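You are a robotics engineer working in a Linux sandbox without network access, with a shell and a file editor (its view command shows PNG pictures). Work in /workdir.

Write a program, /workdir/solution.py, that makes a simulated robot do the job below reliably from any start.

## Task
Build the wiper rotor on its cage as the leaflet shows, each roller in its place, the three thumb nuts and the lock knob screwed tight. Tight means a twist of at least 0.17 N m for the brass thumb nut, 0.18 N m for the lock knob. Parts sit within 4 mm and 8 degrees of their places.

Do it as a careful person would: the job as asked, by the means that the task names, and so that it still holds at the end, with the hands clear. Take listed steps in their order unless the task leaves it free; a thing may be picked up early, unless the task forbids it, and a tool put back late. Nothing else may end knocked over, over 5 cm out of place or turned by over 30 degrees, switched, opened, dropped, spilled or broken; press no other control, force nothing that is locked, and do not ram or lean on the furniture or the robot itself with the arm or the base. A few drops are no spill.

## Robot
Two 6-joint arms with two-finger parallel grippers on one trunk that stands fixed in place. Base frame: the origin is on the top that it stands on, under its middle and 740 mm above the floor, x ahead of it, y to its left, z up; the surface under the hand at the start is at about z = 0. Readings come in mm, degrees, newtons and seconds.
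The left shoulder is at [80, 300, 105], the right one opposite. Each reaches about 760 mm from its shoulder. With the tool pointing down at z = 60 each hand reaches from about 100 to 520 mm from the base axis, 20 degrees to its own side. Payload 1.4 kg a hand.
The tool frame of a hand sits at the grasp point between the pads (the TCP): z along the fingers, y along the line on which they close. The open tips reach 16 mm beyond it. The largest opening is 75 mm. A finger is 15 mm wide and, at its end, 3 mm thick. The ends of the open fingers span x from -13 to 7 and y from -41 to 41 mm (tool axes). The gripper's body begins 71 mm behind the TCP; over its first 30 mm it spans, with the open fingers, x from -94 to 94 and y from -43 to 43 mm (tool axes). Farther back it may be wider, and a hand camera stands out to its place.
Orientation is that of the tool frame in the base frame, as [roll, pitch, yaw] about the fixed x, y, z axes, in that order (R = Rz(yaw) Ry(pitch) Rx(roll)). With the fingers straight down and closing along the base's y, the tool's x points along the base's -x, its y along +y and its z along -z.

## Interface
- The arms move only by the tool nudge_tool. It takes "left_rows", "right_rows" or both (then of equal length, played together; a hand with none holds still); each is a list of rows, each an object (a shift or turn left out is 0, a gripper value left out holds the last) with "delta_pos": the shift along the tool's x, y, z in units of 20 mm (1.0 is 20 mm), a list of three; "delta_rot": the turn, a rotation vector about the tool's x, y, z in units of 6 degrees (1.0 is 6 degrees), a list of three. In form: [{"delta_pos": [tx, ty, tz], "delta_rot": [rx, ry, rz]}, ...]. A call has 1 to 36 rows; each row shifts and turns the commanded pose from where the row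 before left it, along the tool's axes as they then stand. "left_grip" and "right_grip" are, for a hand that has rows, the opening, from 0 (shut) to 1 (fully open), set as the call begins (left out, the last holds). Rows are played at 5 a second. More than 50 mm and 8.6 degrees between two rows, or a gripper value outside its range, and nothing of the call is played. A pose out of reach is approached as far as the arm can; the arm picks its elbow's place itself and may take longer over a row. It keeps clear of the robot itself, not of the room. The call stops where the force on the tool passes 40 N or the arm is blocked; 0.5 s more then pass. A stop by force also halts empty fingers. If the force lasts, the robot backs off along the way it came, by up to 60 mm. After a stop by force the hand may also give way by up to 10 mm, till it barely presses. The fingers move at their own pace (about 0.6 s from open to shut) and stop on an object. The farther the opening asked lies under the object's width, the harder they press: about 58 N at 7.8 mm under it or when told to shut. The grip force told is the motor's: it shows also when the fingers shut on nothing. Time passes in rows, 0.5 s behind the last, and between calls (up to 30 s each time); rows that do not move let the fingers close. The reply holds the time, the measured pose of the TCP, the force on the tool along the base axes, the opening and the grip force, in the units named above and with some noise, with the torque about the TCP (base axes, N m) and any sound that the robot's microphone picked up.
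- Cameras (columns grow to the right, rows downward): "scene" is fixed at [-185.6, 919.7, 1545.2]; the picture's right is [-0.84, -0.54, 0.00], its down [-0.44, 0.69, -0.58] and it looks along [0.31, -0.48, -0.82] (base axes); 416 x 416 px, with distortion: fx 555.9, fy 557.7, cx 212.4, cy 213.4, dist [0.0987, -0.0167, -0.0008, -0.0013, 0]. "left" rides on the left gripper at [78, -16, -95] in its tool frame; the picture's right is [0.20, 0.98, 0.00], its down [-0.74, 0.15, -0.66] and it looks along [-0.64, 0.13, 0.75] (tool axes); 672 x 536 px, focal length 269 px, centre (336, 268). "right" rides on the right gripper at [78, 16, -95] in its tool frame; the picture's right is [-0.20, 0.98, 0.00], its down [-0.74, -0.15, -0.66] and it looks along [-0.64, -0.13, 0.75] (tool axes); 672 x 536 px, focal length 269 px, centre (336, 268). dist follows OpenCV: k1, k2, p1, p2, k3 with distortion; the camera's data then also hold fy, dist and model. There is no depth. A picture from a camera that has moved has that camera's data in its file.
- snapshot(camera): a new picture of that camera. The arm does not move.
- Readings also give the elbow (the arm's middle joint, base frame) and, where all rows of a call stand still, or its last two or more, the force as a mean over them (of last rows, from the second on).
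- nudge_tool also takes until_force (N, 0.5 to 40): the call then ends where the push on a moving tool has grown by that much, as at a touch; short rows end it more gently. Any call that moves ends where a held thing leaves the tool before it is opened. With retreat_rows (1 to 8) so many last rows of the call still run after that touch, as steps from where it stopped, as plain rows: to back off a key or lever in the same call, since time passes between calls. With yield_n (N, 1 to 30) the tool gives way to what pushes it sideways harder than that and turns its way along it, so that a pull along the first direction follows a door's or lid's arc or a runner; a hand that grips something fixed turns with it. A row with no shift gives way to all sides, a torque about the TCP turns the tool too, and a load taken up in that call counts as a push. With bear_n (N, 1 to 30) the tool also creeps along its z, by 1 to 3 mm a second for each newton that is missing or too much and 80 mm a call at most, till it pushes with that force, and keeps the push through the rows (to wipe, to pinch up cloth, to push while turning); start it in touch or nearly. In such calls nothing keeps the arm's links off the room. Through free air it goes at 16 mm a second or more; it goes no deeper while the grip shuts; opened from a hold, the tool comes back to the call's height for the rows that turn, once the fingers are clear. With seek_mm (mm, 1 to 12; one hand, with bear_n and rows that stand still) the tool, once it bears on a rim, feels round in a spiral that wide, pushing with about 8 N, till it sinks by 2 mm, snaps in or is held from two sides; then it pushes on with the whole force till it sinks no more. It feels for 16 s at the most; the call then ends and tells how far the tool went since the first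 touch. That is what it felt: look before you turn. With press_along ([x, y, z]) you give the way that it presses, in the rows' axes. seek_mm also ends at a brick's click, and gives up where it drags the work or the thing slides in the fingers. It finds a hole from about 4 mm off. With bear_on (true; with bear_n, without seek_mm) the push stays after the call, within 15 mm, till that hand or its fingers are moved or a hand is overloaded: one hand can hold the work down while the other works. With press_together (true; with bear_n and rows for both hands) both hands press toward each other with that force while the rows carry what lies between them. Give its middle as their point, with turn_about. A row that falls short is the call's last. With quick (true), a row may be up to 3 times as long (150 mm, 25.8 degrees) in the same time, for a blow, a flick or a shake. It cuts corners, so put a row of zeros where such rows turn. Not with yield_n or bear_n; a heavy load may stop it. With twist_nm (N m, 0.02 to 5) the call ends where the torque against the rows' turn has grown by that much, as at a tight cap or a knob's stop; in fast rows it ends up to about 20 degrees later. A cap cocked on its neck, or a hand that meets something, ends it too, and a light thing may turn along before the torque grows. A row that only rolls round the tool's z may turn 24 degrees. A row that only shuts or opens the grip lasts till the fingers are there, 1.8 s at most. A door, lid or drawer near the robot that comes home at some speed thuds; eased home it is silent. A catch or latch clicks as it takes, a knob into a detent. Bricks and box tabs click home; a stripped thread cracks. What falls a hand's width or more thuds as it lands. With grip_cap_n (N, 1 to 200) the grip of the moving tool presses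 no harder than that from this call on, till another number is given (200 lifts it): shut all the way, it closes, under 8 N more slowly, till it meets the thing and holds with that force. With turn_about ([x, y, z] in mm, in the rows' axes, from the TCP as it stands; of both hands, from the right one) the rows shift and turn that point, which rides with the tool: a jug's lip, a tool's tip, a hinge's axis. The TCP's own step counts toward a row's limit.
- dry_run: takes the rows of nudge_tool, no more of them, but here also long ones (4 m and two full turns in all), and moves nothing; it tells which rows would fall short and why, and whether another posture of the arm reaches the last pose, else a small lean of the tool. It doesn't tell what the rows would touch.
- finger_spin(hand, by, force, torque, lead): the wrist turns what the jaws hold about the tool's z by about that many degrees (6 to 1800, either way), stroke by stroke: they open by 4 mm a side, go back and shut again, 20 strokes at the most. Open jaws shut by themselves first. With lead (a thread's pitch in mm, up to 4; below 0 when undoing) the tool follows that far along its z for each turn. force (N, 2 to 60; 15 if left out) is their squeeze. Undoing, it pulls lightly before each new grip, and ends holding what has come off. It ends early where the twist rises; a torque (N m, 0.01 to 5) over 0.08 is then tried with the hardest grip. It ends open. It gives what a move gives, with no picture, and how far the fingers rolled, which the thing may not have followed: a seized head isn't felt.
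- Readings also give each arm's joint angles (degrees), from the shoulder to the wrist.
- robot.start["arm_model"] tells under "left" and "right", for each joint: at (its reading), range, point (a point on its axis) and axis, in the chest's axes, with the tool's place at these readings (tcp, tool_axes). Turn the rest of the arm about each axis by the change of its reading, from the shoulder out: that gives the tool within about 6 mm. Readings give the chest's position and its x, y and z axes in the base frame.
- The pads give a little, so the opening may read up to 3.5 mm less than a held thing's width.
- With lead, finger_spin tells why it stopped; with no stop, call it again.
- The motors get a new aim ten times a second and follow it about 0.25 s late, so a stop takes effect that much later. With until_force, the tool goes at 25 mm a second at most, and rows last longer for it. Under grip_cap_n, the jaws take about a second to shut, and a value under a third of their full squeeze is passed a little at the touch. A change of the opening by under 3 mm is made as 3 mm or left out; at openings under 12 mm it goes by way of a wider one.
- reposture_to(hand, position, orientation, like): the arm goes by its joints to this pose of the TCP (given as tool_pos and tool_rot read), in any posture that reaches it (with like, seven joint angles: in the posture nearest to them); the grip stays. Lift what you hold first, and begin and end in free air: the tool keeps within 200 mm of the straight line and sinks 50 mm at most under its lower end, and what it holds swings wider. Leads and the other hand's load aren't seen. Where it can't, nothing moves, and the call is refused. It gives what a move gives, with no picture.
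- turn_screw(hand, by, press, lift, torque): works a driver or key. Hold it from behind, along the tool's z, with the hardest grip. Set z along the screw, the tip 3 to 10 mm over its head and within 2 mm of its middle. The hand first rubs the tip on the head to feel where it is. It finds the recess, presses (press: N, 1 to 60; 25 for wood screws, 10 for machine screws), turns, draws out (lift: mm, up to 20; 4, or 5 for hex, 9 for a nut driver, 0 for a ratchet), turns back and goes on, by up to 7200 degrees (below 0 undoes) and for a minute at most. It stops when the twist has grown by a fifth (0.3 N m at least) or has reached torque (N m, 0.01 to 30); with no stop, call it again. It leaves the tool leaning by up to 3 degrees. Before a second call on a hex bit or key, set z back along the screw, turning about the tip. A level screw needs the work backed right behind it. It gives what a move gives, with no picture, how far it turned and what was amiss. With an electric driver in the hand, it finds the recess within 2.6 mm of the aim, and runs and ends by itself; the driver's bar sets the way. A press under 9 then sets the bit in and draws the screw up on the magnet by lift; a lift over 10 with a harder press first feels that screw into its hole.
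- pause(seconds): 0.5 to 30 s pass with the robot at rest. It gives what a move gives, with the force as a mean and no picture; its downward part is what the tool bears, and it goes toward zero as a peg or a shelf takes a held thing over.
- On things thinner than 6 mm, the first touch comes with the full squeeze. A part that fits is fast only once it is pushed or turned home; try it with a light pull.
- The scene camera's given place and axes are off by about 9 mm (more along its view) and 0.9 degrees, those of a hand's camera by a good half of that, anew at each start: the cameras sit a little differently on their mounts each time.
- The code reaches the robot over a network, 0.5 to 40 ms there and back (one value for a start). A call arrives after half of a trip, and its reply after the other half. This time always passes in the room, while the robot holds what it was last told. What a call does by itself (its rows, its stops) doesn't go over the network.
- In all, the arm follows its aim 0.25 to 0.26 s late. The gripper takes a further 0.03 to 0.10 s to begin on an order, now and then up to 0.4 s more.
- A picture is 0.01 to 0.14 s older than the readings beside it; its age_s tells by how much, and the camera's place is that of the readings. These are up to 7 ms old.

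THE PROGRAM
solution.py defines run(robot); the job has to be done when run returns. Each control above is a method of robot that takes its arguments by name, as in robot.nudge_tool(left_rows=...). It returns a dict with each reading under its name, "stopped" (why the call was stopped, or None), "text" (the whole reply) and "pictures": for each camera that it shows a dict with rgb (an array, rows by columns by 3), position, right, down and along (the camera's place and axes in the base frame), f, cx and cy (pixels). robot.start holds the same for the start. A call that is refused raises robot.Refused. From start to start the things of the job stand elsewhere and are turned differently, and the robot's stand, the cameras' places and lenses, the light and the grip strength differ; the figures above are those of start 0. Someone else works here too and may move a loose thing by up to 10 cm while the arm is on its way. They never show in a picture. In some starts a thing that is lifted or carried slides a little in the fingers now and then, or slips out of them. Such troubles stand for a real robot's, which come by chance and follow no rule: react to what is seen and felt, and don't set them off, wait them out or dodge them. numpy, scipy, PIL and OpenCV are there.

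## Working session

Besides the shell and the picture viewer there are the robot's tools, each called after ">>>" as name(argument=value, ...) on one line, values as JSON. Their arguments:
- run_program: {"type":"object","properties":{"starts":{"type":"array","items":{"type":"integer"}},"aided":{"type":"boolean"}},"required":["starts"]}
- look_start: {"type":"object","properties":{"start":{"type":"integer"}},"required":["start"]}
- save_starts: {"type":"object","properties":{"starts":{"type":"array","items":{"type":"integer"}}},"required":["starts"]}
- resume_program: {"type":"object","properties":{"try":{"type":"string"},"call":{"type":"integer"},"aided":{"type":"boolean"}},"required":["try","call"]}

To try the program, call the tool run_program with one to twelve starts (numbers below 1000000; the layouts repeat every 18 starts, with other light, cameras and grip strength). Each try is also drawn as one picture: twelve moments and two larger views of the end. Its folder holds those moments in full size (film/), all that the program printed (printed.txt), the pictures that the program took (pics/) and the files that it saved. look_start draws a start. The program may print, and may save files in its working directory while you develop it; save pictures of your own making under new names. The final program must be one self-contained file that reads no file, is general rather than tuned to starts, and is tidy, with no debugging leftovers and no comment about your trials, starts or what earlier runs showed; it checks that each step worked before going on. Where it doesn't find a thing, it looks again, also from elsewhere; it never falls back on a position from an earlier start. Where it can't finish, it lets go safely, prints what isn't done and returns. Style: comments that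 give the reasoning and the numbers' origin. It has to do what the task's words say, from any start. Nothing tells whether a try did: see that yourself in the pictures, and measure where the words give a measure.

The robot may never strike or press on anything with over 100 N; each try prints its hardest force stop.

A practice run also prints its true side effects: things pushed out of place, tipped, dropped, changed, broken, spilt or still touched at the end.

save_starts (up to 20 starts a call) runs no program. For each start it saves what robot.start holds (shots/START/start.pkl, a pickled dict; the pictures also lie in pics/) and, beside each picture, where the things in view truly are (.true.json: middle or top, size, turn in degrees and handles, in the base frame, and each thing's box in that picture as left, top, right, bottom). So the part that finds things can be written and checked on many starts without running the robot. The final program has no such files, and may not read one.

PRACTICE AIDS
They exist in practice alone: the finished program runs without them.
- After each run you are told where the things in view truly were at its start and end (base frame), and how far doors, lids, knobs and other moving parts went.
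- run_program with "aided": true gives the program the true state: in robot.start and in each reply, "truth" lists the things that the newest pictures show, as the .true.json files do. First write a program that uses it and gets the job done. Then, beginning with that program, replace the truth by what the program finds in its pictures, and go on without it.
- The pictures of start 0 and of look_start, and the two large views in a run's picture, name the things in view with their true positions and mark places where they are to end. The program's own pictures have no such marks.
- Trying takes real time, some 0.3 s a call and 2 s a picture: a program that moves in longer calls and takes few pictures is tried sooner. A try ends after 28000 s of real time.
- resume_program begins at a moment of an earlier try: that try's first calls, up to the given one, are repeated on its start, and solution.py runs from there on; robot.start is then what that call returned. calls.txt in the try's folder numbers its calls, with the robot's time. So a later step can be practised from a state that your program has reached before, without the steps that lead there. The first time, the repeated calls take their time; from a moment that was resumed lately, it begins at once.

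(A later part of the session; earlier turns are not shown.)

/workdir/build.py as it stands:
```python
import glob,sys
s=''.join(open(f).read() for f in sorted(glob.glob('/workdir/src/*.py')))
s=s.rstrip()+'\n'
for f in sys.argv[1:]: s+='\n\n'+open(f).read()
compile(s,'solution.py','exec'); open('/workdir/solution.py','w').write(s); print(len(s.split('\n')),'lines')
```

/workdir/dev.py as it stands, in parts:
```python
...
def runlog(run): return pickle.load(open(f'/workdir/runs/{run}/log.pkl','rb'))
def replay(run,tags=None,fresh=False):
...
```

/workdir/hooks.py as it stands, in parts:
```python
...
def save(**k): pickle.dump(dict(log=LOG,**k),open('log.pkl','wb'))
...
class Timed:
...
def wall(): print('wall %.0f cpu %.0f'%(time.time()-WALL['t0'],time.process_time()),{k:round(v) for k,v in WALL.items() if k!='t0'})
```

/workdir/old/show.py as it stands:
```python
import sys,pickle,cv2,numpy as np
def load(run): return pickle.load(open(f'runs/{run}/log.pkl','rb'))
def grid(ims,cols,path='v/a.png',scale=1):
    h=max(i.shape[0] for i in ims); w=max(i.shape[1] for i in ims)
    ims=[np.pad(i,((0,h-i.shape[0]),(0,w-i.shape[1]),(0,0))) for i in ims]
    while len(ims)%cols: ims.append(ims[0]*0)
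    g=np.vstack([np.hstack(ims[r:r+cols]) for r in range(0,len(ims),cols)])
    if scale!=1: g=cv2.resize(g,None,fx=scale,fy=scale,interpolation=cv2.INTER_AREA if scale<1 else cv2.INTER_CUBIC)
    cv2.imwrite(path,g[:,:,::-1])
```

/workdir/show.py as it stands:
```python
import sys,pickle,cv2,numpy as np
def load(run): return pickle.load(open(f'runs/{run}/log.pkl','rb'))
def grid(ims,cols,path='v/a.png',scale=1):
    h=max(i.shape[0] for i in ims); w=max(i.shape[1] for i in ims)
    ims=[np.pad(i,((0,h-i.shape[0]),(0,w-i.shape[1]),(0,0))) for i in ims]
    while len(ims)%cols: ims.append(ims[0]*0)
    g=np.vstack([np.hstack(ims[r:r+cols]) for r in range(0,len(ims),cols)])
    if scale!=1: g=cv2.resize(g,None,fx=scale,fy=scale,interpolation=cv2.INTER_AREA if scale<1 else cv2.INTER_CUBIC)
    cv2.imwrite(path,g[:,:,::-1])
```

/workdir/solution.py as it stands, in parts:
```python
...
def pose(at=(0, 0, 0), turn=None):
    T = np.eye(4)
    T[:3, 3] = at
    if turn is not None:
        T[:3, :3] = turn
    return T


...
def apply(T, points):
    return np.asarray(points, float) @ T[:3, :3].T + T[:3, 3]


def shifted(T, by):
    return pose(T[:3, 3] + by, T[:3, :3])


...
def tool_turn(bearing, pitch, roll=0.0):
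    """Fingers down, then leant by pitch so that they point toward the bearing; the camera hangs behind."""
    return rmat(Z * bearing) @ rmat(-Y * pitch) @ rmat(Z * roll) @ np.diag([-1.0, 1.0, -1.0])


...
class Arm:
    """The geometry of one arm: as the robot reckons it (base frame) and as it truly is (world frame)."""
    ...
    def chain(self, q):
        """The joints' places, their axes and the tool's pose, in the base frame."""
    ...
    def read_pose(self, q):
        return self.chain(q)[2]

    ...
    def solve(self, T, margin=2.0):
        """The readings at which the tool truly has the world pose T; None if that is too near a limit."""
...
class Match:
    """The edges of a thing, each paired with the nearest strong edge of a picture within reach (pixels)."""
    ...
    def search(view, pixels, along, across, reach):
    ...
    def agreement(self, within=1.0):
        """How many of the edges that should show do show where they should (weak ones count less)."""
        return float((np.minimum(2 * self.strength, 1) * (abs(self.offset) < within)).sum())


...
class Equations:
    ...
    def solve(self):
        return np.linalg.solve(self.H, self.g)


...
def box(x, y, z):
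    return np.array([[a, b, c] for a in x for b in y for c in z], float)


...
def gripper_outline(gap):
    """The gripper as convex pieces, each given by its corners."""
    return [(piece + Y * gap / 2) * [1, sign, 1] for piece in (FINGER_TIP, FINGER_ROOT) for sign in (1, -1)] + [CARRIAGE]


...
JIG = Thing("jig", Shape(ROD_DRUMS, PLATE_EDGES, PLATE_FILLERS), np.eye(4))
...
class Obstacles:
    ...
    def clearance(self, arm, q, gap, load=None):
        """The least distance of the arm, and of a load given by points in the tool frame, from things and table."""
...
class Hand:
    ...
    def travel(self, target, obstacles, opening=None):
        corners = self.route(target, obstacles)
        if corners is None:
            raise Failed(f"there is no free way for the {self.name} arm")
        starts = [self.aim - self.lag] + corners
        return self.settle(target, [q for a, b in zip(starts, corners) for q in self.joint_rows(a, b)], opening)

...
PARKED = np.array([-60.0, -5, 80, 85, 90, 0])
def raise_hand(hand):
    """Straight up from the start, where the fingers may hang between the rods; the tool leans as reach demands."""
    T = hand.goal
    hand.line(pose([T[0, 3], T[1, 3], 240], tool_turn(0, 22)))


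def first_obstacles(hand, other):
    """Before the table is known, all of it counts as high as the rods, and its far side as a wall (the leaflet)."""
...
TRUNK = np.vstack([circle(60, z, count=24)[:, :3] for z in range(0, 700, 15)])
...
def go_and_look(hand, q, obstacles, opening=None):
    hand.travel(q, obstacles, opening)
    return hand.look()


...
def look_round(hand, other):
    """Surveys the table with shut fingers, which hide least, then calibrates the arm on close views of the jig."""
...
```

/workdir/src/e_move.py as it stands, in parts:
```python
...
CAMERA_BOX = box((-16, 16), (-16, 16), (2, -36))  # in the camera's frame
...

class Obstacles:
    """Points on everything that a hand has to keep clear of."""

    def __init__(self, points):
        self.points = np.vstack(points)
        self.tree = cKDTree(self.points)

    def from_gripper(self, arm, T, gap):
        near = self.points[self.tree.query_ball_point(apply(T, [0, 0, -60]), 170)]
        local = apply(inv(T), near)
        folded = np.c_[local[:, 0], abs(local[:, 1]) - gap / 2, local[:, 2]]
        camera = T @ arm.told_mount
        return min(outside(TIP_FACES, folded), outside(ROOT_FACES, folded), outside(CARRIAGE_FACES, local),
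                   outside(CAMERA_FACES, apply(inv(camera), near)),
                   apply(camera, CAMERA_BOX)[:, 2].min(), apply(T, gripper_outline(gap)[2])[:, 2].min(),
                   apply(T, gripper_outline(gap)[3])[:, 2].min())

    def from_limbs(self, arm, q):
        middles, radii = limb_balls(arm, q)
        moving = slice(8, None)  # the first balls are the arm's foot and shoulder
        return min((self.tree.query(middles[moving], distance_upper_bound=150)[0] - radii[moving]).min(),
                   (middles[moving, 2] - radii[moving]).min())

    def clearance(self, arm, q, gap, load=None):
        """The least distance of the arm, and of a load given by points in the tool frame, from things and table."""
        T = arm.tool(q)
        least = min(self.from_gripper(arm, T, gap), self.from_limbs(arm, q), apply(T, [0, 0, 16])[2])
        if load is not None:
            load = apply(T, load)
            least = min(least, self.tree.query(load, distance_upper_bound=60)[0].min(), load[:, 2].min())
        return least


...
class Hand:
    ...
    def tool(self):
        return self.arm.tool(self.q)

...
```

View /workdir/v/a.png

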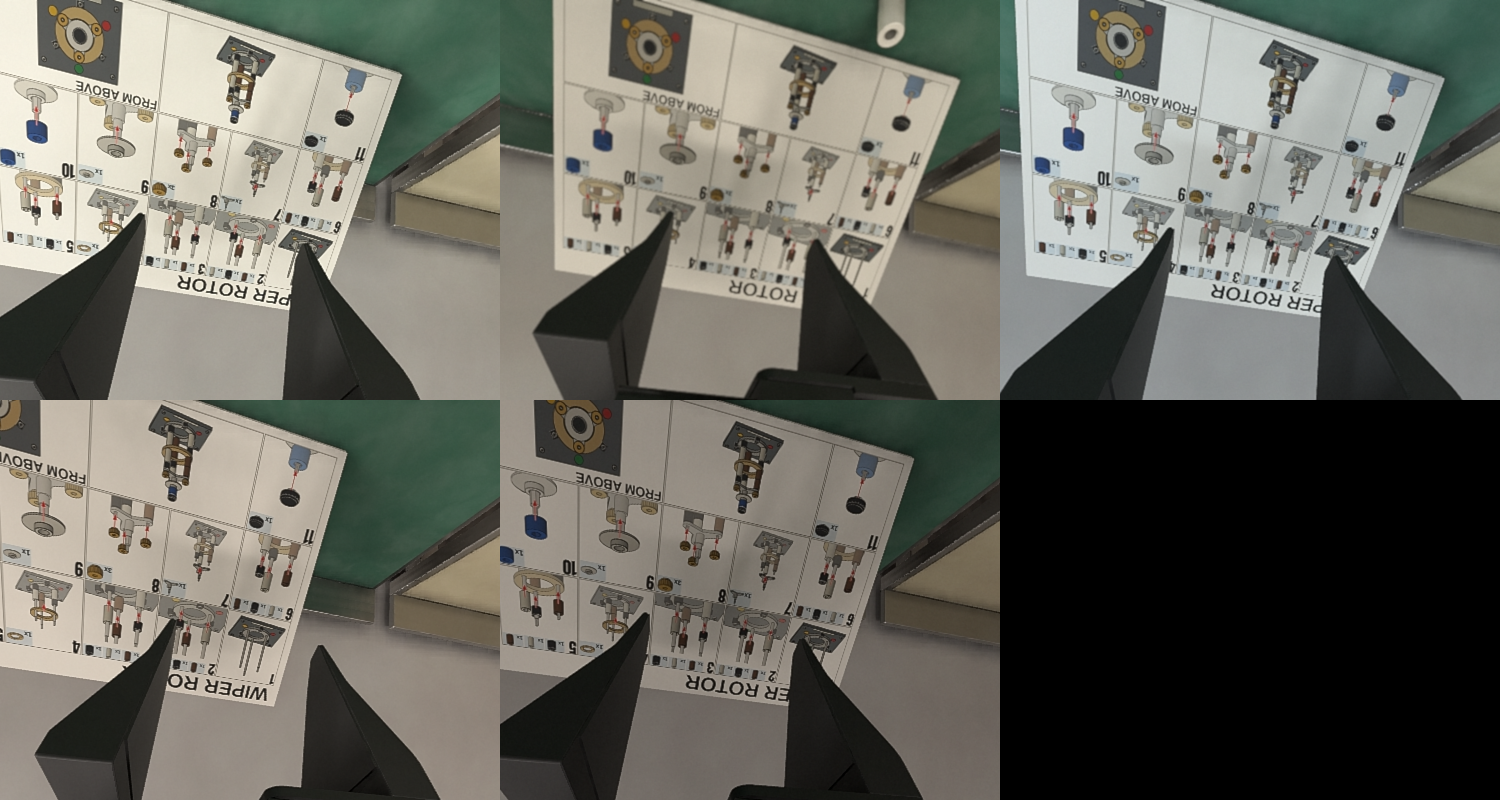

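```bash
cd /workdir && export OMP_NUM_THREADS=1 && python3 - <<'E'
s=open('src/e_move.py').read()
s=s.replace('''class Obstacles:
''','''def from_own_arm(arm, q, gap):
    """How far gripper and camera stay outside the room that the robot keeps free round the arm's own foot and upper arm."""
    places, _, T = arm.chain(q)
    corners = np.vstack(gripper_outline(gap)[2:] + [box((-94, -40), (0,), (-68, -96)), apply(arm.told_mount, CAMERA_BOX)])
    points, least = apply(T, corners), 99.0
    for a, b, radius in ((places[0] * [1, 1, 0], places[0], 70), (places[1], places[2], 48)):
        share = np.clip((points - a) @ (b - a) / ((b - a) @ (b - a)), 0, 1)
        least = min(least, np.linalg.norm(points - a - share[:, None] * (b - a), axis=1).min() - radius)
    return least


class Obstacles:
''')
s=s.replace('''self.from_limbs(arm, q), apply(T, [0, 0, 16])[2])''','''self.from_limbs(arm, q), from_own_arm(arm, q, gap))''')
s=s.replace('''                   apply(camera, CAMERA_BOX)[:, 2].min(), apply(T, gripper_outline(gap)[2])[:, 2].min(),
                   apply(T, gripper_outline(gap)[3])[:, 2].min())''','''                   apply(camera, CAMERA_BOX)[:, 2].min(), apply(T, np.vstack(gripper_outline(gap)))[:, 2].min())''')
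open('src/e_move.py','w').write(s)
E
cat > t1.py <<'E'
exec(open('dev.py').read())
D=runlog('011_start0')['dry']
A,V=replay('011_start0'); arm=A['right']; arm=Arm(-1,arm.told_mount); arm.errors*=0
ob=Obstacles([TRUNK]); bad=[];good=[]
for g,t in D:
    m=re.search(r"\(row (\d+): the arm would meet.*?short by ([\d.]+) mm and ([\d.]+)",t)
    f=lambda q:(from_own_arm(arm,q,75),min(ob.from_gripper(arm,shifted(arm.tool(q),[0,0,0]),75),ob.from_limbs(arm,q)))
    if m:
        k=int(m.group(1))-1; bad.append((min(min(f(q)) for q in g[:k+1]),f(g[k]),g[k],arm.read_pose(g[k])[:3,3]))
    else: good.append(f(g[-1]))
for b in sorted(bad,key=lambda b:-b[0])[:8]: print(round(b[0],1),np.array(b[1]),b[2].round(),b[3].round())
good=np.array(good); print(np.sort(good[:,0])[:10],np.sort(good[:,1])[:10])
E
python3 t1.py; grep -n "leaf" -B3 -A12 runs/008_start4/solution.py | tail -40
```

```text
36.6 [36.65 40.55] [-107.   -5.  130.   70.   81.   39.] [  71. -448.   59.]
19.6 [26.02 19.62] [ 58.   1. 134.  67.  78.  23.] [  78. -174.   37.]
8.2 [21.8   8.24] [-98. -32. 150.  53.  86.  80.] [  92. -461.   31.]
6.6 [15.98 40.73] [ 74. -15. 133.  72.  87. -53.] [ 123. -185.   63.]
3.7 [ 3.66 14.16] [ 54.  -4. 133.  81.  74. -89.] [ 121. -211.   49.]
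2.9 [ 2.89 26.24] [-63. -21. 147.  66.  72.  69.] [ 185. -347.   46.]
0.1 [ 0.11 25.67] [  72.   -4.  133.   85.  102. -111.] [ 165. -214.   62.]
-2.2 [-2.22 12.84] [-70. -30. 147.  63.  97. 109.] [ 132. -432.   31.]
[-19.43 -18.89 -13.71 -11.96  -7.    -5.33  -4.09  -0.15   3.61   4.18] [-37.91 -26.05 -25.32 -23.92 -23.59 -21.96 -21.09 -20.67 -19.39 -18.54]
715-
716:    Brown rollers, brass nuts and the leaflet's drawings have like colours, so a pair counts only at about
717-    the right distance and with the grey plate round both dots.
718-    """
719-    reds = blobs((view.red > 0.75) & (abs(view.blue) < 0.4), 12)
720-    yellows = blobs((view.blue < -0.7) & (view.red > 0) & (view.red < 0.5) & (view.light > 0.1), 12)
721-    grey = (abs(view.red) < 0.22) & (abs(view.blue) < 0.25)
722-    span = DOTS["red"] - DOTS["yellow"]
723-    around = np.vstack([circle(14, 10, DOTS[name])[:, :3] for name in ("red", "yellow")]
724-                       + [polygon([(0, -72), (55, -72), (55, 72), (0, 72)], 10, 10)[:, :3]])
725-    best, found = 0.7, None
726-    for pair in ([red, yellow] for red in reds for yellow in yellows):
727-        a, b = view.on_level(pair, 10)
728-        scale = np.linalg.norm(a - b) / np.linalg.norm(span)
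--
818-
819-
820-def first_obstacles(hand, other):
821:    """Before the table is known, all of it counts as high as the rods, and its far side as a wall (the leaflet)."""
822-    x, y = np.mgrid[-200:700:12, -900:900:12].reshape(2, -1)
823-    lid = np.c_[x, y, np.full(x.size, ROD_TOP)][np.hypot(x - 60, abs(y) - 300) > 190]
824-    y, z = np.mgrid[-900:900:12, 180:400:12].reshape(2, -1)
825-    wall = np.c_[np.full(y.size, 600), y, z]
826-    others = [TRUNK, arm_points(other, inv(other.arm.foot()))]
827-    return Obstacles([apply(hand.arm.foot(), points) for points in [lid, wall] + others])
828-
829-
830-TRUNK = np.vstack([circle(60, z, count=24)[:, :3] for z in range(0, 700, 15)])
831-
832-
833-def arm_points(hand, T=np.eye(4)):
--
929-        for h,o in ((L,R),(R,L)):
930-            TAG[0]='round'; V=look_round(h,o)
931-            print(h.name,len(V),'jig',inv(h.arm.foot())[:3,3],'agree',np.percentile([Match(v,JIG,2).agreement()/max(1,len(Match(v,JIG,2).offset)) for v in V[6:]],[0,50]))
932:        TAG[0]='leaf'
933-        for h,o in ((L,R),(R,L)):
934-            q=h.arm.solve(pose([70,330,270],tool_turn(0,38)))
935-            if q is not None and first_obstacles(h,o).clearance(h.arm,q,75)>20: go_and_look(h,q,first_obstacles(h,o)); break
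936-    finally: save(); wall()
```

```bash
cd /workdir && sed -n 922,936p runs/008_start4/solution.py && cat > exp.py <<'E'
def run(robot):
    robot=Timed(robot)
    L,R=Hand(robot,'left'),Hand(robot,'right')
    try:
        for h in (L,R): raise_hand(h)
        for h,o in ((L,R),(R,L)): h.travel(PARKED,first_obstacles(h,o))
        for h,o in ((L,R),(R,L)):
            TAG[0]='round'; V=look_round(h,o)
            print(h.name,len(V),'agree',np.percentile([Match(v,JIG,2).agreement()/max(1,len(Match(v,JIG,2).offset)) for v in V[7:]],[0,50]))
        TAG[0]='leaf'
        for h,o,pitch,z in [(h,o,p,z) for p,z in ((38,270),(45,260),(50,250)) for h,o in ((L,R),(R,L))]:
            q=h.arm.solve(pose([70,290,z],tool_turn(0,pitch)))
            if q is not None and first_obstacles(h,o).clearance(h.arm,q,75)>20: go_and_look(h,q,first_obstacles(h,o)); break
    finally: save(); wall()
E
python3 build.py hooks.py exp.py
```

```text
def run(robot):
    robot=Timed(robot)
    L,R=Hand(robot,'left'),Hand(robot,'right')
    try:
        for h in (L,R): raise_hand(h)
        for h,o in ((L,R),(R,L)): h.travel(PARKED,first_obstacles(h,o))
        for h,o in ((L,R),(R,L)):
            TAG[0]='round'; V=look_round(h,o)
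            print(h.name,len(V),'jig',inv(h.arm.foot())[:3,3],'agree',np.percentile([Match(v,JIG,2).agreement()/max(1,len(Match(v,JIG,2).offset)) for v in V[6:]],[0,50]))
        TAG[0]='leaf'
        for h,o in ((L,R),(R,L)):
            q=h.arm.solve(pose([70,330,270],tool_turn(0,38)))
            if q is not None and first_obstacles(h,o).clearance(h.arm,q,75)>20: go_and_look(h,q,first_obstacles(h,o)); break
    finally: save(); wall()
1011 lines
```

>>> run_program(starts=[1,7,8,9,10,11,12,13,14,16], aided=true)

```text
start 1: the program ran to its end; ended at 177 s after 68 calls; force stops 0; side effects: none; picture: runs/012_start1/film.png
truly, at the start (base frame, mm): short roller middle [317.0, 381.0, 11.0], turned 141.0 degrees; medium roller middle [160.0, 389.0, 16.0], turned -125.0 degrees; short roller middle [295.0, 257.0, 11.0], turned -47.0 degrees; long roller middle [419.0, 225.0, 21.0], turned -121.0 degrees; medium roller middle [272.0, -73.0, 16.0], turned 115.0 degrees; guide ring middle [421.0, -162.0, 16.0], turned -78.0 degrees; medium roller middle [439.0, 354.0, 16.0], turned 84.0 degrees; long roller middle [461.0, 212.0, 21.0], turned 9.0 degrees; short roller middle [206.0, 10.0, 11.0], turned -97.0 degrees; medium roller middle [334.0, 158.0, 16.0], turned -121.0 degrees; short roller middle [435.0, 466.0, 11.0], turned 117.0 degrees; long roller middle [401.0, 300.0, 21.0], turned 71.0 degrees; drive spider middle [265.0, -298.0, 37.0], turned 145.0 degrees; spreader disc middle [139.0, -68.0, 7.0], turned -118.0 degrees; hex coupling middle [221.0, -35.0, 10.0], turned 54.0 degrees; brass thumb nut middle [510.0, -250.0, 7.0], turned 109.0 degrees
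truly, at the end (base frame, mm): long roller middle [466.0, 21.0, 21.0], turned -30.0 degrees; short roller middle [317.0, 381.0, 11.0], turned 141.0 degrees; medium roller middle [160.0, 389.0, 16.0], turned -125.0 degrees; short roller middle [295.0, 257.0, 11.0], turned -47.0 degrees; long roller middle [419.0, 225.0, 21.0], turned -121.0 degrees; guide ring middle [421.0, -162.0, 16.0], turned -78.0 degrees; medium roller middle [439.0, 354.0, 16.0], turned 84.0 degrees; long roller middle [461.0, 212.0, 21.0], turned 9.0 degrees; medium roller middle [334.0, 158.0, 16.0], turned -121.0 degrees; short roller middle [435.0, 466.0, 11.0], turned 117.0 degrees; long roller middle [401.0, 300.0, 21.0], turned 71.0 degrees; drive spider middle [265.0, -298.0, 37.0], turned 145.0 degrees; spreader disc middle [139.0, -68.0, 7.0], turned -118.0 degrees; brass thumb nut middle [510.0, -250.0, 7.0], turned 109.0 degrees; brass thumb nut middle [292.0, -418.0, 7.0], turned 92.0 degrees; brass thumb nut middle [234.0, 121.0, 7.0], turned -139.0 degrees
left 15 agree [0.9  0.92]
right 15 agree [0.93 0.95]
wall 244 cpu 26 {'nudge_tool': 159, 'snapshot': 43}

start 7: the program ran to its end; ended at 177 s after 69 calls; force stops 0; side effects: none; picture: runs/012_start7/film.png
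truly, at the start (base frame, mm): long roller middle [303.0, 151.0, 21.0], turned -180.0 degrees; medium roller middle [197.0, 208.0, 16.0], turned 146.0 degrees; short roller middle [235.0, 110.0, 11.0], turned 42.0 degrees; long roller middle [160.0, -83.0, 21.0], turned 166.0 degrees; medium roller middle [164.0, -160.0, 16.0], turned -137.0 degrees; guide ring middle [355.0, -310.0, 16.0], turned -70.0 degrees; medium roller middle [354.0, 189.0, 16.0], turned 118.0 degrees; long roller middle [323.0, 4.0, 21.0], turned -1.0 degrees; short roller middle [153.0, 263.0, 11.0], turned -125.0 degrees; short roller middle [316.0, 61.0, 11.0], turned 149.0 degrees; long roller middle [391.0, 38.0, 21.0], turned -4.0 degrees; drive spider middle [182.0, -317.0, 37.0], turned 141.0 degrees; spreader disc middle [481.0, -406.0, 7.0], turned -123.0 degrees; hex coupling middle [203.0, -504.0, 10.0], turned 88.0 degrees; brass thumb nut middle [488.0, -102.0, 7.0], turned 154.0 degrees; brass thumb nut middle [214.0, -460.0, 7.0], turned 21.0 degrees
truly, at the end (base frame, mm): long roller middle [303.0, 151.0, 21.0], turned -180.0 degrees; short roller middle [244.0, -220.0, 11.0], turned 143.0 degrees; medium roller middle [197.0, 208.0, 16.0], turned 146.0 degrees; short roller middle [235.0, 110.0, 11.0], turned 42.0 degrees; long roller middle [160.0, -83.0, 21.0], turned 166.0 degrees; medium roller middle [164.0, -160.0, 16.0], turned -137.0 degrees; guide ring middle [355.0, -310.0, 16.0], turned -70.0 degrees; medium roller middle [354.0, 189.0, 16.0], turned 118.0 degrees; long roller middle [323.0, 4.0, 21.0], turned -1.0 degrees; short roller middle [153.0, 263.0, 11.0], turned -125.0 degrees; short roller middle [316.0, 61.0, 11.0], turned 149.0 degrees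; drive spider middle [182.0, -317.0, 37.0], turned 141.0 degrees; spreader disc middle [481.0, -406.0, 7.0], turned -123.0 degrees; hex coupling middle [203.0, -504.0, 10.0], turned 88.0 degrees; brass thumb nut middle [488.0, -102.0, 7.0], turned 154.0 degrees; brass thumb nut middle [214.0, -460.0, 7.0], turned 21.0 degrees
left 15 agree [0.9  0.92]
right 15 agree [0.81 0.85]
wall 241 cpu 30 {'nudge_tool': 154, 'snapshot': 42}

start 8: the program ran to its end; ended at 176 s after 68 calls; force stops 0; side effects: none; picture: runs/012_start8/film.png
truly, at the start (base frame, mm): long roller middle [34.0, 87.0, 21.0], turned 115.0 degrees; short roller middle [234.0, 15.0, 11.0], turned -121.0 degrees; medium roller middle [9.0, 200.0, 16.0], turned -111.0 degrees; short roller middle [325.0, -66.0, 11.0], turned 3.0 degrees; long roller middle [367.0, 138.0, 21.0], turned 88.0 degrees; medium roller middle [174.0, 274.0, 16.0], turned 8.0 degrees; guide ring middle [355.0, -160.0, 16.0], turned -70.0 degrees; medium roller middle [184.0, -94.0, 16.0], turned -101.0 degrees; long roller middle [164.0, 65.0, 21.0], turned 149.0 degrees; short roller middle [290.0, 182.0, 11.0], turned -175.0 degrees; medium roller middle [555.0, -19.0, 16.0], turned 20.0 degrees; short roller middle [140.0, 146.0, 11.0], turned 139.0 degrees; long roller middle [386.0, 192.0, 21.0], turned -72.0 degrees; drive spider middle [94.0, -93.0, 37.0], turned -97.0 degrees; spreader disc middle [372.0, -297.0, 7.0], turned 177.0 degrees; hex coupling middle [215.0, 193.0, 10.0], turned 80.0 degrees
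truly, at the end (base frame, mm): long roller middle [34.0, 87.0, 21.0], turned 115.0 degrees; short roller middle [234.0, 15.0, 11.0], turned -121.0 degrees; medium roller middle [9.0, 200.0, 16.0], turned -111.0 degrees; short roller middle [325.0, -66.0, 11.0], turned 3.0 degrees; long roller middle [367.0, 138.0, 21.0], turned 88.0 degrees; medium roller middle [174.0, 274.0, 16.0], turned 8.0 degrees; guide ring middle [355.0, -160.0, 16.0], turned -70.0 degrees; medium roller middle [184.0, -94.0, 16.0], turned -101.0 degrees; long roller middle [164.0, 65.0, 21.0], turned 149.0 degrees; short roller middle [290.0, 182.0, 11.0], turned -175.0 degrees; medium roller middle [555.0, -19.0, 16.0], turned 20.0 degrees; short roller middle [140.0, 146.0, 11.0], turned 139.0 degrees; long roller middle [386.0, 192.0, 21.0], turned -72.0 degrees; drive spider middle [94.0, -93.0, 37.0], turned -97.0 degrees; spreader disc middle [372.0, -297.0, 7.0], turned 177.0 degrees; hex coupling middle [215.0, 193.0, 10.0], turned 80.0 degrees
left 15 agree [0.86 0.91]
right 15 agree [0.9  0.92]
wall 227 cpu 26 {'nudge_tool': 150, 'snapshot': 41}

start 9: the program ran to its end; ended at 172 s after 68 calls; force stops 0; side effects: none; picture: runs/012_start9/film.png
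truly, at the start (base frame, mm): long roller middle [247.0, 284.0, 21.0], turned -178.0 degrees; short roller middle [236.0, -32.0, 11.0], turned 29.0 degrees; medium roller middle [74.0, 114.0, 16.0], turned -54.0 degrees; short roller middle [229.0, 351.0, 11.0], turned -129.0 degrees; long roller middle [165.0, 69.0, 21.0], turned -80.0 degrees; medium roller middle [324.0, -171.0, 16.0], turned 171.0 degrees; guide ring middle [536.0, -204.0, 4.0], turned -71.0 degrees; medium roller middle [94.0, 3.0, 16.0], turned 122.0 degrees; long roller middle [461.0, 222.0, 21.0], turned 87.0 degrees; short roller middle [276.0, 172.0, 11.0], turned 9.0 degrees; medium roller middle [359.0, 215.0, 16.0], turned -119.0 degrees; short roller middle [460.0, 125.0, 11.0], turned -113.0 degrees; long roller middle [282.0, 104.0, 21.0], turned 90.0 degrees; drive spider middle [392.0, -489.0, 37.0], turned -178.0 degrees; spreader disc middle [289.0, -316.0, 7.0], turned 11.0 degrees; hex coupling middle [275.0, -194.0, 10.0], turned 79.0 degrees
truly, at the end (base frame, mm): long roller middle [247.0, 284.0, 21.0], turned -178.0 degrees; medium roller middle [74.0, 114.0, 16.0], turned -54.0 degrees; short roller middle [229.0, 351.0, 11.0], turned -129.0 degrees; guide ring middle [536.0, -204.0, 4.0], turned -71.0 degrees; medium roller middle [94.0, 3.0, 16.0], turned 122.0 degrees; long roller middle [461.0, 222.0, 21.0], turned 87.0 degrees; short roller middle [276.0, 172.0, 11.0], turned 9.0 degrees; medium roller middle [359.0, 215.0, 16.0], turned -119.0 degrees; short roller middle [460.0, 125.0, 11.0], turned -113.0 degrees; long roller middle [282.0, 104.0, 21.0], turned 90.0 degrees; drive spider middle [392.0, -489.0, 37.0], turned -178.0 degrees; spreader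 disc middle [289.0, -316.0, 7.0], turned 11.0 degrees; brass thumb nut middle [401.0, 60.0, 7.0], turned 125.0 degrees; rotor leaflet middle [622.0, 242.0, 133.0], turned -91.0 degrees
left 15 agree [0.92 0.94]
right 15 agree [0.78 0.82]
wall 221 cpu 26 {'nudge_tool': 146, 'snapshot': 42}

start 10: the program ran to its end; ended at 168 s after 68 calls; force stops 0; side effects: none; picture: runs/012_start10/film.png
truly, at the start (base frame, mm): long roller middle [428.0, 90.0, 21.0], turned -12.0 degrees; medium roller middle [448.0, 144.0, 16.0], turned 63.0 degrees; short roller middle [391.0, 178.0, 11.0], turned -167.0 degrees; long roller middle [350.0, 125.0, 21.0], turned 59.0 degrees; medium roller middle [469.0, -61.0, 16.0], turned 49.0 degrees; guide ring middle [479.0, -312.0, 10.0], turned -58.0 degrees; medium roller middle [376.0, 285.0, 16.0], turned 165.0 degrees; long roller middle [267.0, 131.0, 21.0], turned 5.0 degrees; short roller middle [110.0, 106.0, 11.0], turned 124.0 degrees; medium roller middle [68.0, -38.0, 16.0], turned 27.0 degrees; short roller middle [335.0, 53.0, 11.0], turned 38.0 degrees; long roller middle [157.0, 147.0, 21.0], turned -130.0 degrees; drive spider middle [513.0, -488.0, 37.0], turned 53.0 degrees; spreader disc middle [377.0, -456.0, 7.0], turned -80.0 degrees; hex coupling middle [240.0, -117.0, 10.0], turned 154.0 degrees; brass thumb nut middle [175.0, -183.0, 7.0], turned 84.0 degrees
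truly, at the end (base frame, mm): short roller middle [391.0, 178.0, 11.0], turned -167.0 degrees; medium roller middle [469.0, -61.0, 16.0], turned 49.0 degrees; guide ring middle [479.0, -312.0, 10.0], turned -58.0 degrees; medium roller middle [376.0, 285.0, 16.0], turned 165.0 degrees; long roller middle [267.0, 131.0, 21.0], turned 5.0 degrees; short roller middle [110.0, 106.0, 11.0], turned 124.0 degrees; medium roller middle [68.0, -38.0, 16.0], turned 27.0 degrees; short roller middle [335.0, 53.0, 11.0], turned 38.0 degrees; long roller middle [157.0, 147.0, 21.0], turned -130.0 degrees; drive spider middle [513.0, -488.0, 37.0], turned 53.0 degrees; spreader disc middle [377.0, -456.0, 7.0], turned -80.0 degrees; hex coupling middle [240.0, -117.0, 10.0], turned 154.0 degrees; brass thumb nut middle [175.0, -183.0, 7.0], turned 84.0 degrees; brass thumb nut middle [279.0, -351.0, 7.0], turned 139.0 degrees; brass thumb nut middle [268.0, -226.0, 7.0], turned 29.0 degrees; rotor leaflet middle [627.0, 209.0, 133.0], turned -88.0 degrees
left 15 agree [0.87 0.9 ]
right 15 agree [0.83 0.86]
wall 233 cpu 26 {'nudge_tool': 150, 'snapshot': 44}

start 11: the program ran to its end; ended at 165 s after 69 calls; force stops 0; side effects: none; picture: runs/012_start11/film.png
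truly, at the start (base frame, mm): long roller middle [352.0, -43.0, 21.0], turned 132.0 degrees; short roller middle [277.0, -282.0, 11.0], turned -10.0 degrees; medium roller middle [374.0, 48.0, 16.0], turned -150.0 degrees; short roller middle [98.0, -42.0, 11.0], turned 99.0 degrees; long roller middle [396.0, 268.0, 21.0], turned -140.0 degrees; medium roller middle [374.0, 134.0, 16.0], turned -127.0 degrees; guide ring middle [418.0, -344.0, 16.0], turned -71.0 degrees; long roller middle [191.0, -149.0, 21.0], turned -100.0 degrees; short roller middle [254.0, -119.0, 11.0], turned 81.0 degrees; medium roller middle [63.0, -108.0, 16.0], turned -86.0 degrees; short roller middle [330.0, 174.0, 11.0], turned 39.0 degrees; long roller middle [300.0, 91.0, 21.0], turned 70.0 degrees; drive spider middle [267.0, -597.0, 37.0], turned -32.0 degrees; spreader disc middle [412.0, -532.0, 7.0], turned 45.0 degrees; hex coupling middle [278.0, -398.0, 10.0], turned -154.0 degrees; brass thumb nut middle [527.0, -461.0, 7.0], turned 48.0 degrees
truly, at the end (base frame, mm): long roller middle [352.0, -43.0, 21.0], turned 132.0 degrees; short roller middle [277.0, -282.0, 11.0], turned -10.0 degrees; short roller middle [98.0, -42.0, 11.0], turned 99.0 degrees; long roller middle [396.0, 268.0, 21.0], turned -140.0 degrees; medium roller middle [374.0, 134.0, 16.0], turned -127.0 degrees; guide ring middle [418.0, -344.0, 16.0], turned -71.0 degrees; medium roller middle [226.0, 246.0, 16.0], turned -128.0 degrees; long roller middle [191.0, -149.0, 21.0], turned -100.0 degrees; short roller middle [254.0, -119.0, 11.0], turned 81.0 degrees; medium roller middle [63.0, -108.0, 16.0], turned -86.0 degrees; short roller middle [330.0, 174.0, 11.0], turned 39.0 degrees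; drive spider middle [267.0, -597.0, 37.0], turned -32.0 degrees; spreader disc middle [412.0, -532.0, 7.0], turned 45.0 degrees; hex coupling middle [278.0, -398.0, 10.0], turned -154.0 degrees; brass thumb nut middle [527.0, -461.0, 7.0], turned 48.0 degrees; brass thumb nut middle [301.0, -348.0, 7.0], turned -11.0 degrees
left 15 agree [0.87 0.91]
right 15 agree [0.95 0.96]
wall 226 cpu 22 {'nudge_tool': 151, 'snapshot': 42}

start 12: the program ran to its end; ended at 176 s after 68 calls; force stops 0; side effects: none; picture: runs/012_start12/film.png
truly, at the start (base frame, mm): long roller middle [298.0, 27.0, 21.0], turned -81.0 degrees; short roller middle [231.0, 289.0, 11.0], turned 9.0 degrees; medium roller middle [228.0, -124.0, 16.0], turned 66.0 degrees; short roller middle [209.0, 39.0, 11.0], turned -22.0 degrees; long roller middle [366.0, 59.0, 21.0], turned 159.0 degrees; medium roller middle [369.0, 171.0, 16.0], turned -7.0 degrees; guide ring middle [418.0, -328.0, 11.0], turned -73.0 degrees; medium roller middle [185.0, -119.0, 16.0], turned 64.0 degrees; long roller middle [302.0, 209.0, 21.0], turned 6.0 degrees; short roller middle [171.0, -47.0, 11.0], turned -137.0 degrees; medium roller middle [249.0, 141.0, 16.0], turned -64.0 degrees; short roller middle [325.0, 155.0, 11.0], turned 85.0 degrees; long roller middle [338.0, -23.0, 21.0], turned 89.0 degrees; drive spider middle [225.0, -209.0, 37.0], turned -3.0 degrees; spreader disc middle [-6.0, -211.0, 7.0], turned 120.0 degrees; hex coupling middle [418.0, -184.0, 10.0], turned -173.0 degrees
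truly, at the end (base frame, mm): long roller middle [298.0, 27.0, 21.0], turned -81.0 degrees; short roller middle [231.0, 289.0, 11.0], turned 9.0 degrees; medium roller middle [228.0, -124.0, 16.0], turned 66.0 degrees; short roller middle [209.0, 39.0, 11.0], turned -22.0 degrees; long roller middle [366.0, 59.0, 21.0], turned 159.0 degrees; medium roller middle [369.0, 171.0, 16.0], turned -7.0 degrees; guide ring middle [418.0, -328.0, 11.0], turned -73.0 degrees; medium roller middle [185.0, -119.0, 16.0], turned 64.0 degrees; long roller middle [302.0, 209.0, 21.0], turned 6.0 degrees; short roller middle [171.0, -47.0, 11.0], turned -137.0 degrees; medium roller middle [249.0, 141.0, 16.0], turned -64.0 degrees; short roller middle [325.0, 155.0, 11.0], turned 85.0 degrees; long roller middle [338.0, -23.0, 21.0], turned 89.0 degrees; drive spider middle [225.0, -209.0, 37.0], turned -3.0 degrees; spreader disc middle [-6.0, -211.0, 7.0], turned 120.0 degrees; hex coupling middle [418.0, -184.0, 10.0], turned -173.0 degrees
left 15 agree [0.89 0.91]
right 15 agree [0.75 0.82]
wall 229 cpu 26 {'nudge_tool': 152, 'snapshot': 41}

start 13: the program ran to its end; ended at 171 s after 68 calls; force stops 0; side effects: none; picture: runs/012_start13/film.png
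truly, at the start (base frame, mm): long roller middle [417.0, 98.0, 21.0], turned -59.0 degrees; short roller middle [163.0, -194.0, 11.0], turned 92.0 degrees; medium roller middle [272.0, 102.0, 16.0], turned 69.0 degrees; short roller middle [409.0, 248.0, 11.0], turned -108.0 degrees; long roller middle [532.0, -103.0, 21.0], turned 83.0 degrees; medium roller middle [244.0, -31.0, 16.0], turned 95.0 degrees; guide ring middle [477.0, -361.0, 11.0], turned -86.0 degrees; medium roller middle [351.0, -10.0, 16.0], turned -79.0 degrees; long roller middle [475.0, -40.0, 21.0], turned 169.0 degrees; short roller middle [413.0, -37.0, 11.0], turned -70.0 degrees; medium roller middle [535.0, -219.0, 16.0], turned -88.0 degrees; short roller middle [426.0, 51.0, 11.0], turned 142.0 degrees; long roller middle [487.0, -100.0, 21.0], turned 66.0 degrees; drive spider middle [589.0, -493.0, 37.0], turned -113.0 degrees; spreader disc middle [166.0, -332.0, 7.0], turned -162.0 degrees; hex coupling middle [244.0, -400.0, 10.0], turned 13.0 degrees
truly, at the end (base frame, mm): long roller middle [417.0, 98.0, 21.0], turned -59.0 degrees; short roller middle [163.0, -194.0, 11.0], turned 92.0 degrees; short roller middle [409.0, 248.0, 11.0], turned -108.0 degrees; long roller middle [532.0, -103.0, 21.0], turned 83.0 degrees; medium roller middle [244.0, -31.0, 16.0], turned 95.0 degrees; guide ring middle [477.0, -361.0, 11.0], turned -86.0 degrees; medium roller middle [535.0, -219.0, 16.0], turned -88.0 degrees; short roller middle [426.0, 51.0, 11.0], turned 142.0 degrees; drive spider middle [589.0, -493.0, 37.0], turned -113.0 degrees; spreader disc middle [166.0, -332.0, 7.0], turned -162.0 degrees; hex coupling middle [244.0, -400.0, 10.0], turned 13.0 degrees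; brass thumb nut middle [321.0, -318.0, 7.0], turned -8.0 degrees; brass thumb nut middle [302.0, -385.0, 7.0], turned 79.0 degrees; lock knob middle [319.0, -441.0, 8.0], turned 0.0 degrees; rotor leaflet middle [616.0, 187.0, 133.0], turned -88.0 degrees
left 15 agree [0.92 0.93]
right 15 agree [0.84 0.87]
wall 224 cpu 26 {'nudge_tool': 145, 'snapshot': 42}

start 14: the program ran to its end; ended at 174 s after 68 calls; force stops 0; side effects: none; picture: runs/012_start14/film.png
truly, at the start (base frame, mm): long roller middle [354.0, 431.0, 21.0], turned -59.0 degrees; short roller middle [459.0, 73.0, 11.0], turned -147.0 degrees; short roller middle [317.0, 268.0, 11.0], turned 117.0 degrees; long roller middle [215.0, 343.0, 21.0], turned -84.0 degrees; medium roller middle [528.0, -92.0, 16.0], turned 28.0 degrees; guide ring middle [405.0, -210.0, 16.0], turned -70.0 degrees; medium roller middle [342.0, 158.0, 16.0], turned -65.0 degrees; long roller middle [213.0, 162.0, 21.0], turned -81.0 degrees; short roller middle [460.0, 300.0, 11.0], turned 27.0 degrees; medium roller middle [399.0, 335.0, 16.0], turned 146.0 degrees; short roller middle [537.0, 43.0, 11.0], turned 90.0 degrees; long roller middle [492.0, -40.0, 21.0], turned -4.0 degrees; drive spider middle [128.0, -23.0, 37.0], turned 131.0 degrees; spreader disc middle [360.0, -350.0, 7.0], turned -23.0 degrees; hex coupling middle [518.0, -304.0, 10.0], turned 44.0 degrees; brass thumb nut middle [196.0, -143.0, 7.0], turned -115.0 degrees
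truly, at the end (base frame, mm): long roller middle [354.0, 431.0, 21.0], turned -59.0 degrees; short roller middle [459.0, 73.0, 11.0], turned -147.0 degrees; short roller middle [317.0, 268.0, 11.0], turned 117.0 degrees; long roller middle [215.0, 343.0, 21.0], turned -84.0 degrees; medium roller middle [528.0, -92.0, 16.0], turned 28.0 degrees; guide ring middle [405.0, -210.0, 16.0], turned -70.0 degrees; medium roller middle [342.0, 158.0, 16.0], turned -65.0 degrees; long roller middle [213.0, 162.0, 21.0], turned -81.0 degrees; short roller middle [460.0, 300.0, 11.0], turned 27.0 degrees; medium roller middle [399.0, 335.0, 16.0], turned 146.0 degrees; short roller middle [537.0, 43.0, 11.0], turned 90.0 degrees; long roller middle [492.0, -40.0, 21.0], turned -4.0 degrees; drive spider middle [128.0, -23.0, 37.0], turned 131.0 degrees; spreader disc middle [360.0, -350.0, 7.0], turned -23.0 degrees; hex coupling middle [518.0, -304.0, 10.0], turned 44.0 degrees; brass thumb nut middle [196.0, -143.0, 7.0], turned -115.0 degrees
left 15 agree [0.88 0.9 ]
right 15 agree [0.82 0.88]
wall 212 cpu 26 {'nudge_tool': 139, 'snapshot': 40}

start 16: the program ran to its end; ended at 168 s after 68 calls; force stops 0; side effects: none; picture: runs/012_start16/film.png
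truly, at the start (base frame, mm): long roller middle [257.0, 318.0, 21.0], turned -9.0 degrees; short roller middle [228.0, -183.0, 11.0], turned -71.0 degrees; medium roller middle [130.0, 241.0, 16.0], turned -142.0 degrees; short roller middle [161.0, 148.0, 11.0], turned 116.0 degrees; long roller middle [233.0, -134.0, 21.0], turned -126.0 degrees; medium roller middle [436.0, -1.0, 16.0], turned -26.0 degrees; guide ring middle [371.0, -247.0, 16.0], turned -71.0 degrees; medium roller middle [326.0, 131.0, 16.0], turned 74.0 degrees; long roller middle [277.0, 183.0, 21.0], turned -77.0 degrees; short roller middle [202.0, 157.0, 11.0], turned 95.0 degrees; medium roller middle [430.0, -47.0, 16.0], turned -140.0 degrees; short roller middle [209.0, 25.0, 11.0], turned 123.0 degrees; long roller middle [389.0, 54.0, 21.0], turned -25.0 degrees; drive spider middle [530.0, -325.0, 37.0], turned 25.0 degrees; spreader disc middle [136.0, -442.0, 7.0], turned 53.0 degrees; hex coupling middle [216.0, -73.0, 10.0], turned 176.0 degrees
truly, at the end (base frame, mm): long roller middle [257.0, 318.0, 21.0], turned -9.0 degrees; short roller middle [228.0, -183.0, 11.0], turned -71.0 degrees; medium roller middle [130.0, 241.0, 16.0], turned -142.0 degrees; short roller middle [161.0, 148.0, 11.0], turned 116.0 degrees; long roller middle [233.0, -134.0, 21.0], turned -126.0 degrees; medium roller middle [436.0, -1.0, 16.0], turned -26.0 degrees; guide ring middle [371.0, -247.0, 16.0], turned -71.0 degrees; medium roller middle [326.0, 131.0, 16.0], turned 74.0 degrees; long roller middle [277.0, 183.0, 21.0], turned -77.0 degrees; short roller middle [202.0, 157.0, 11.0], turned 95.0 degrees; medium roller middle [430.0, -47.0, 16.0], turned -140.0 degrees; short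 roller middle [209.0, 25.0, 11.0], turned 123.0 degrees; long roller middle [389.0, 54.0, 21.0], turned -25.0 degrees; drive spider middle [530.0, -325.0, 37.0], turned 25.0 degrees; spreader disc middle [136.0, -442.0, 7.0], turned 53.0 degrees; hex coupling middle [216.0, -73.0, 10.0], turned 176.0 degrees
left 15 agree [0.88 0.93]
right 15 agree [0.93 0.96]
wall 210 cpu 24 {'nudge_tool': 137, 'snapshot': 43}
```

```bash
cd /workdir && export OMP_NUM_THREADS=1 && cat > t1.py <<'E'
exec(open('dev.py').read())
sift=cv2.SIFT_create(contrastThreshold=.02); bf=cv2.BFMatcher()
def up(l): return cv2.resize(np.asarray(l['pic']['rgb']),None,fx=2,fy=2,interpolation=cv2.INTER_CUBIC)
ref=up([l for l in runlog('008_start5')['log'] if l['tag']=='leaf'][0])
src=(np.float32([[275,704],[347,452],[0,665],[60,372]])+[100,-400])*2
H0=cv2.getPerspectiveTransform(np.float32(src),np.float32([[0,0],[0,520],[560,0],[560,520]]))
refw=cv2.warpPerspective(ref,H0,(760,520)); k0,d0=sift.detectAndCompute(cv2.cvtColor(refw,cv2.COLOR_RGB2GRAY),None)
ims=[]
for run in [f'012_start{i}' for i in (7,8,9,10,11,12,13,14,16)]+['007_start17']:
    L=runlog(run)['log']; best=None
    for l in ([l for l in L if l['tag']=='leaf'] or L[:15]):
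        im=up(l); k,d=sift.detectAndCompute(cv2.cvtColor(im,cv2.COLOR_RGB2GRAY),None)
        m=[a for a,b in bf.knnMatch(d,d0,k=2) if a.distance<.85*b.distance]
        if len(m)<8: continue
        H,ok=cv2.findHomography(np.float32([k[a.queryIdx].pt for a in m]),np.float32([k0[a.trainIdx].pt for a in m]),cv2.RANSAC,4)
        if H is not None and (best is None or ok.sum()>best[0]): best=(ok.sum(),H,im)
    print(run,best[0],[l['tag'] for l in L][-1])
    w=cv2.warpPerspective(best[2],best[1],(760,520))[30:330,:720].astype(float); w=np.clip(w/np.percentile(w,85,axis=(0,1))*235,0,255).astype(np.uint8)
    cv2.putText(w,run[4:],(5,20),0,.7,(255,0,0),2); ims.append(w)
grid(ims,2)
E
python3 t1.py
```

```text
012_start7 985 leaf
012_start8 1234 leaf
012_start9 945 leaf
012_start10 722 leaf
012_start11 890 leaf
012_start12 804 leaf
012_start13 914 leaf
012_start14 547 leaf
012_start16 1409 leaf
007_start17 263 round
```

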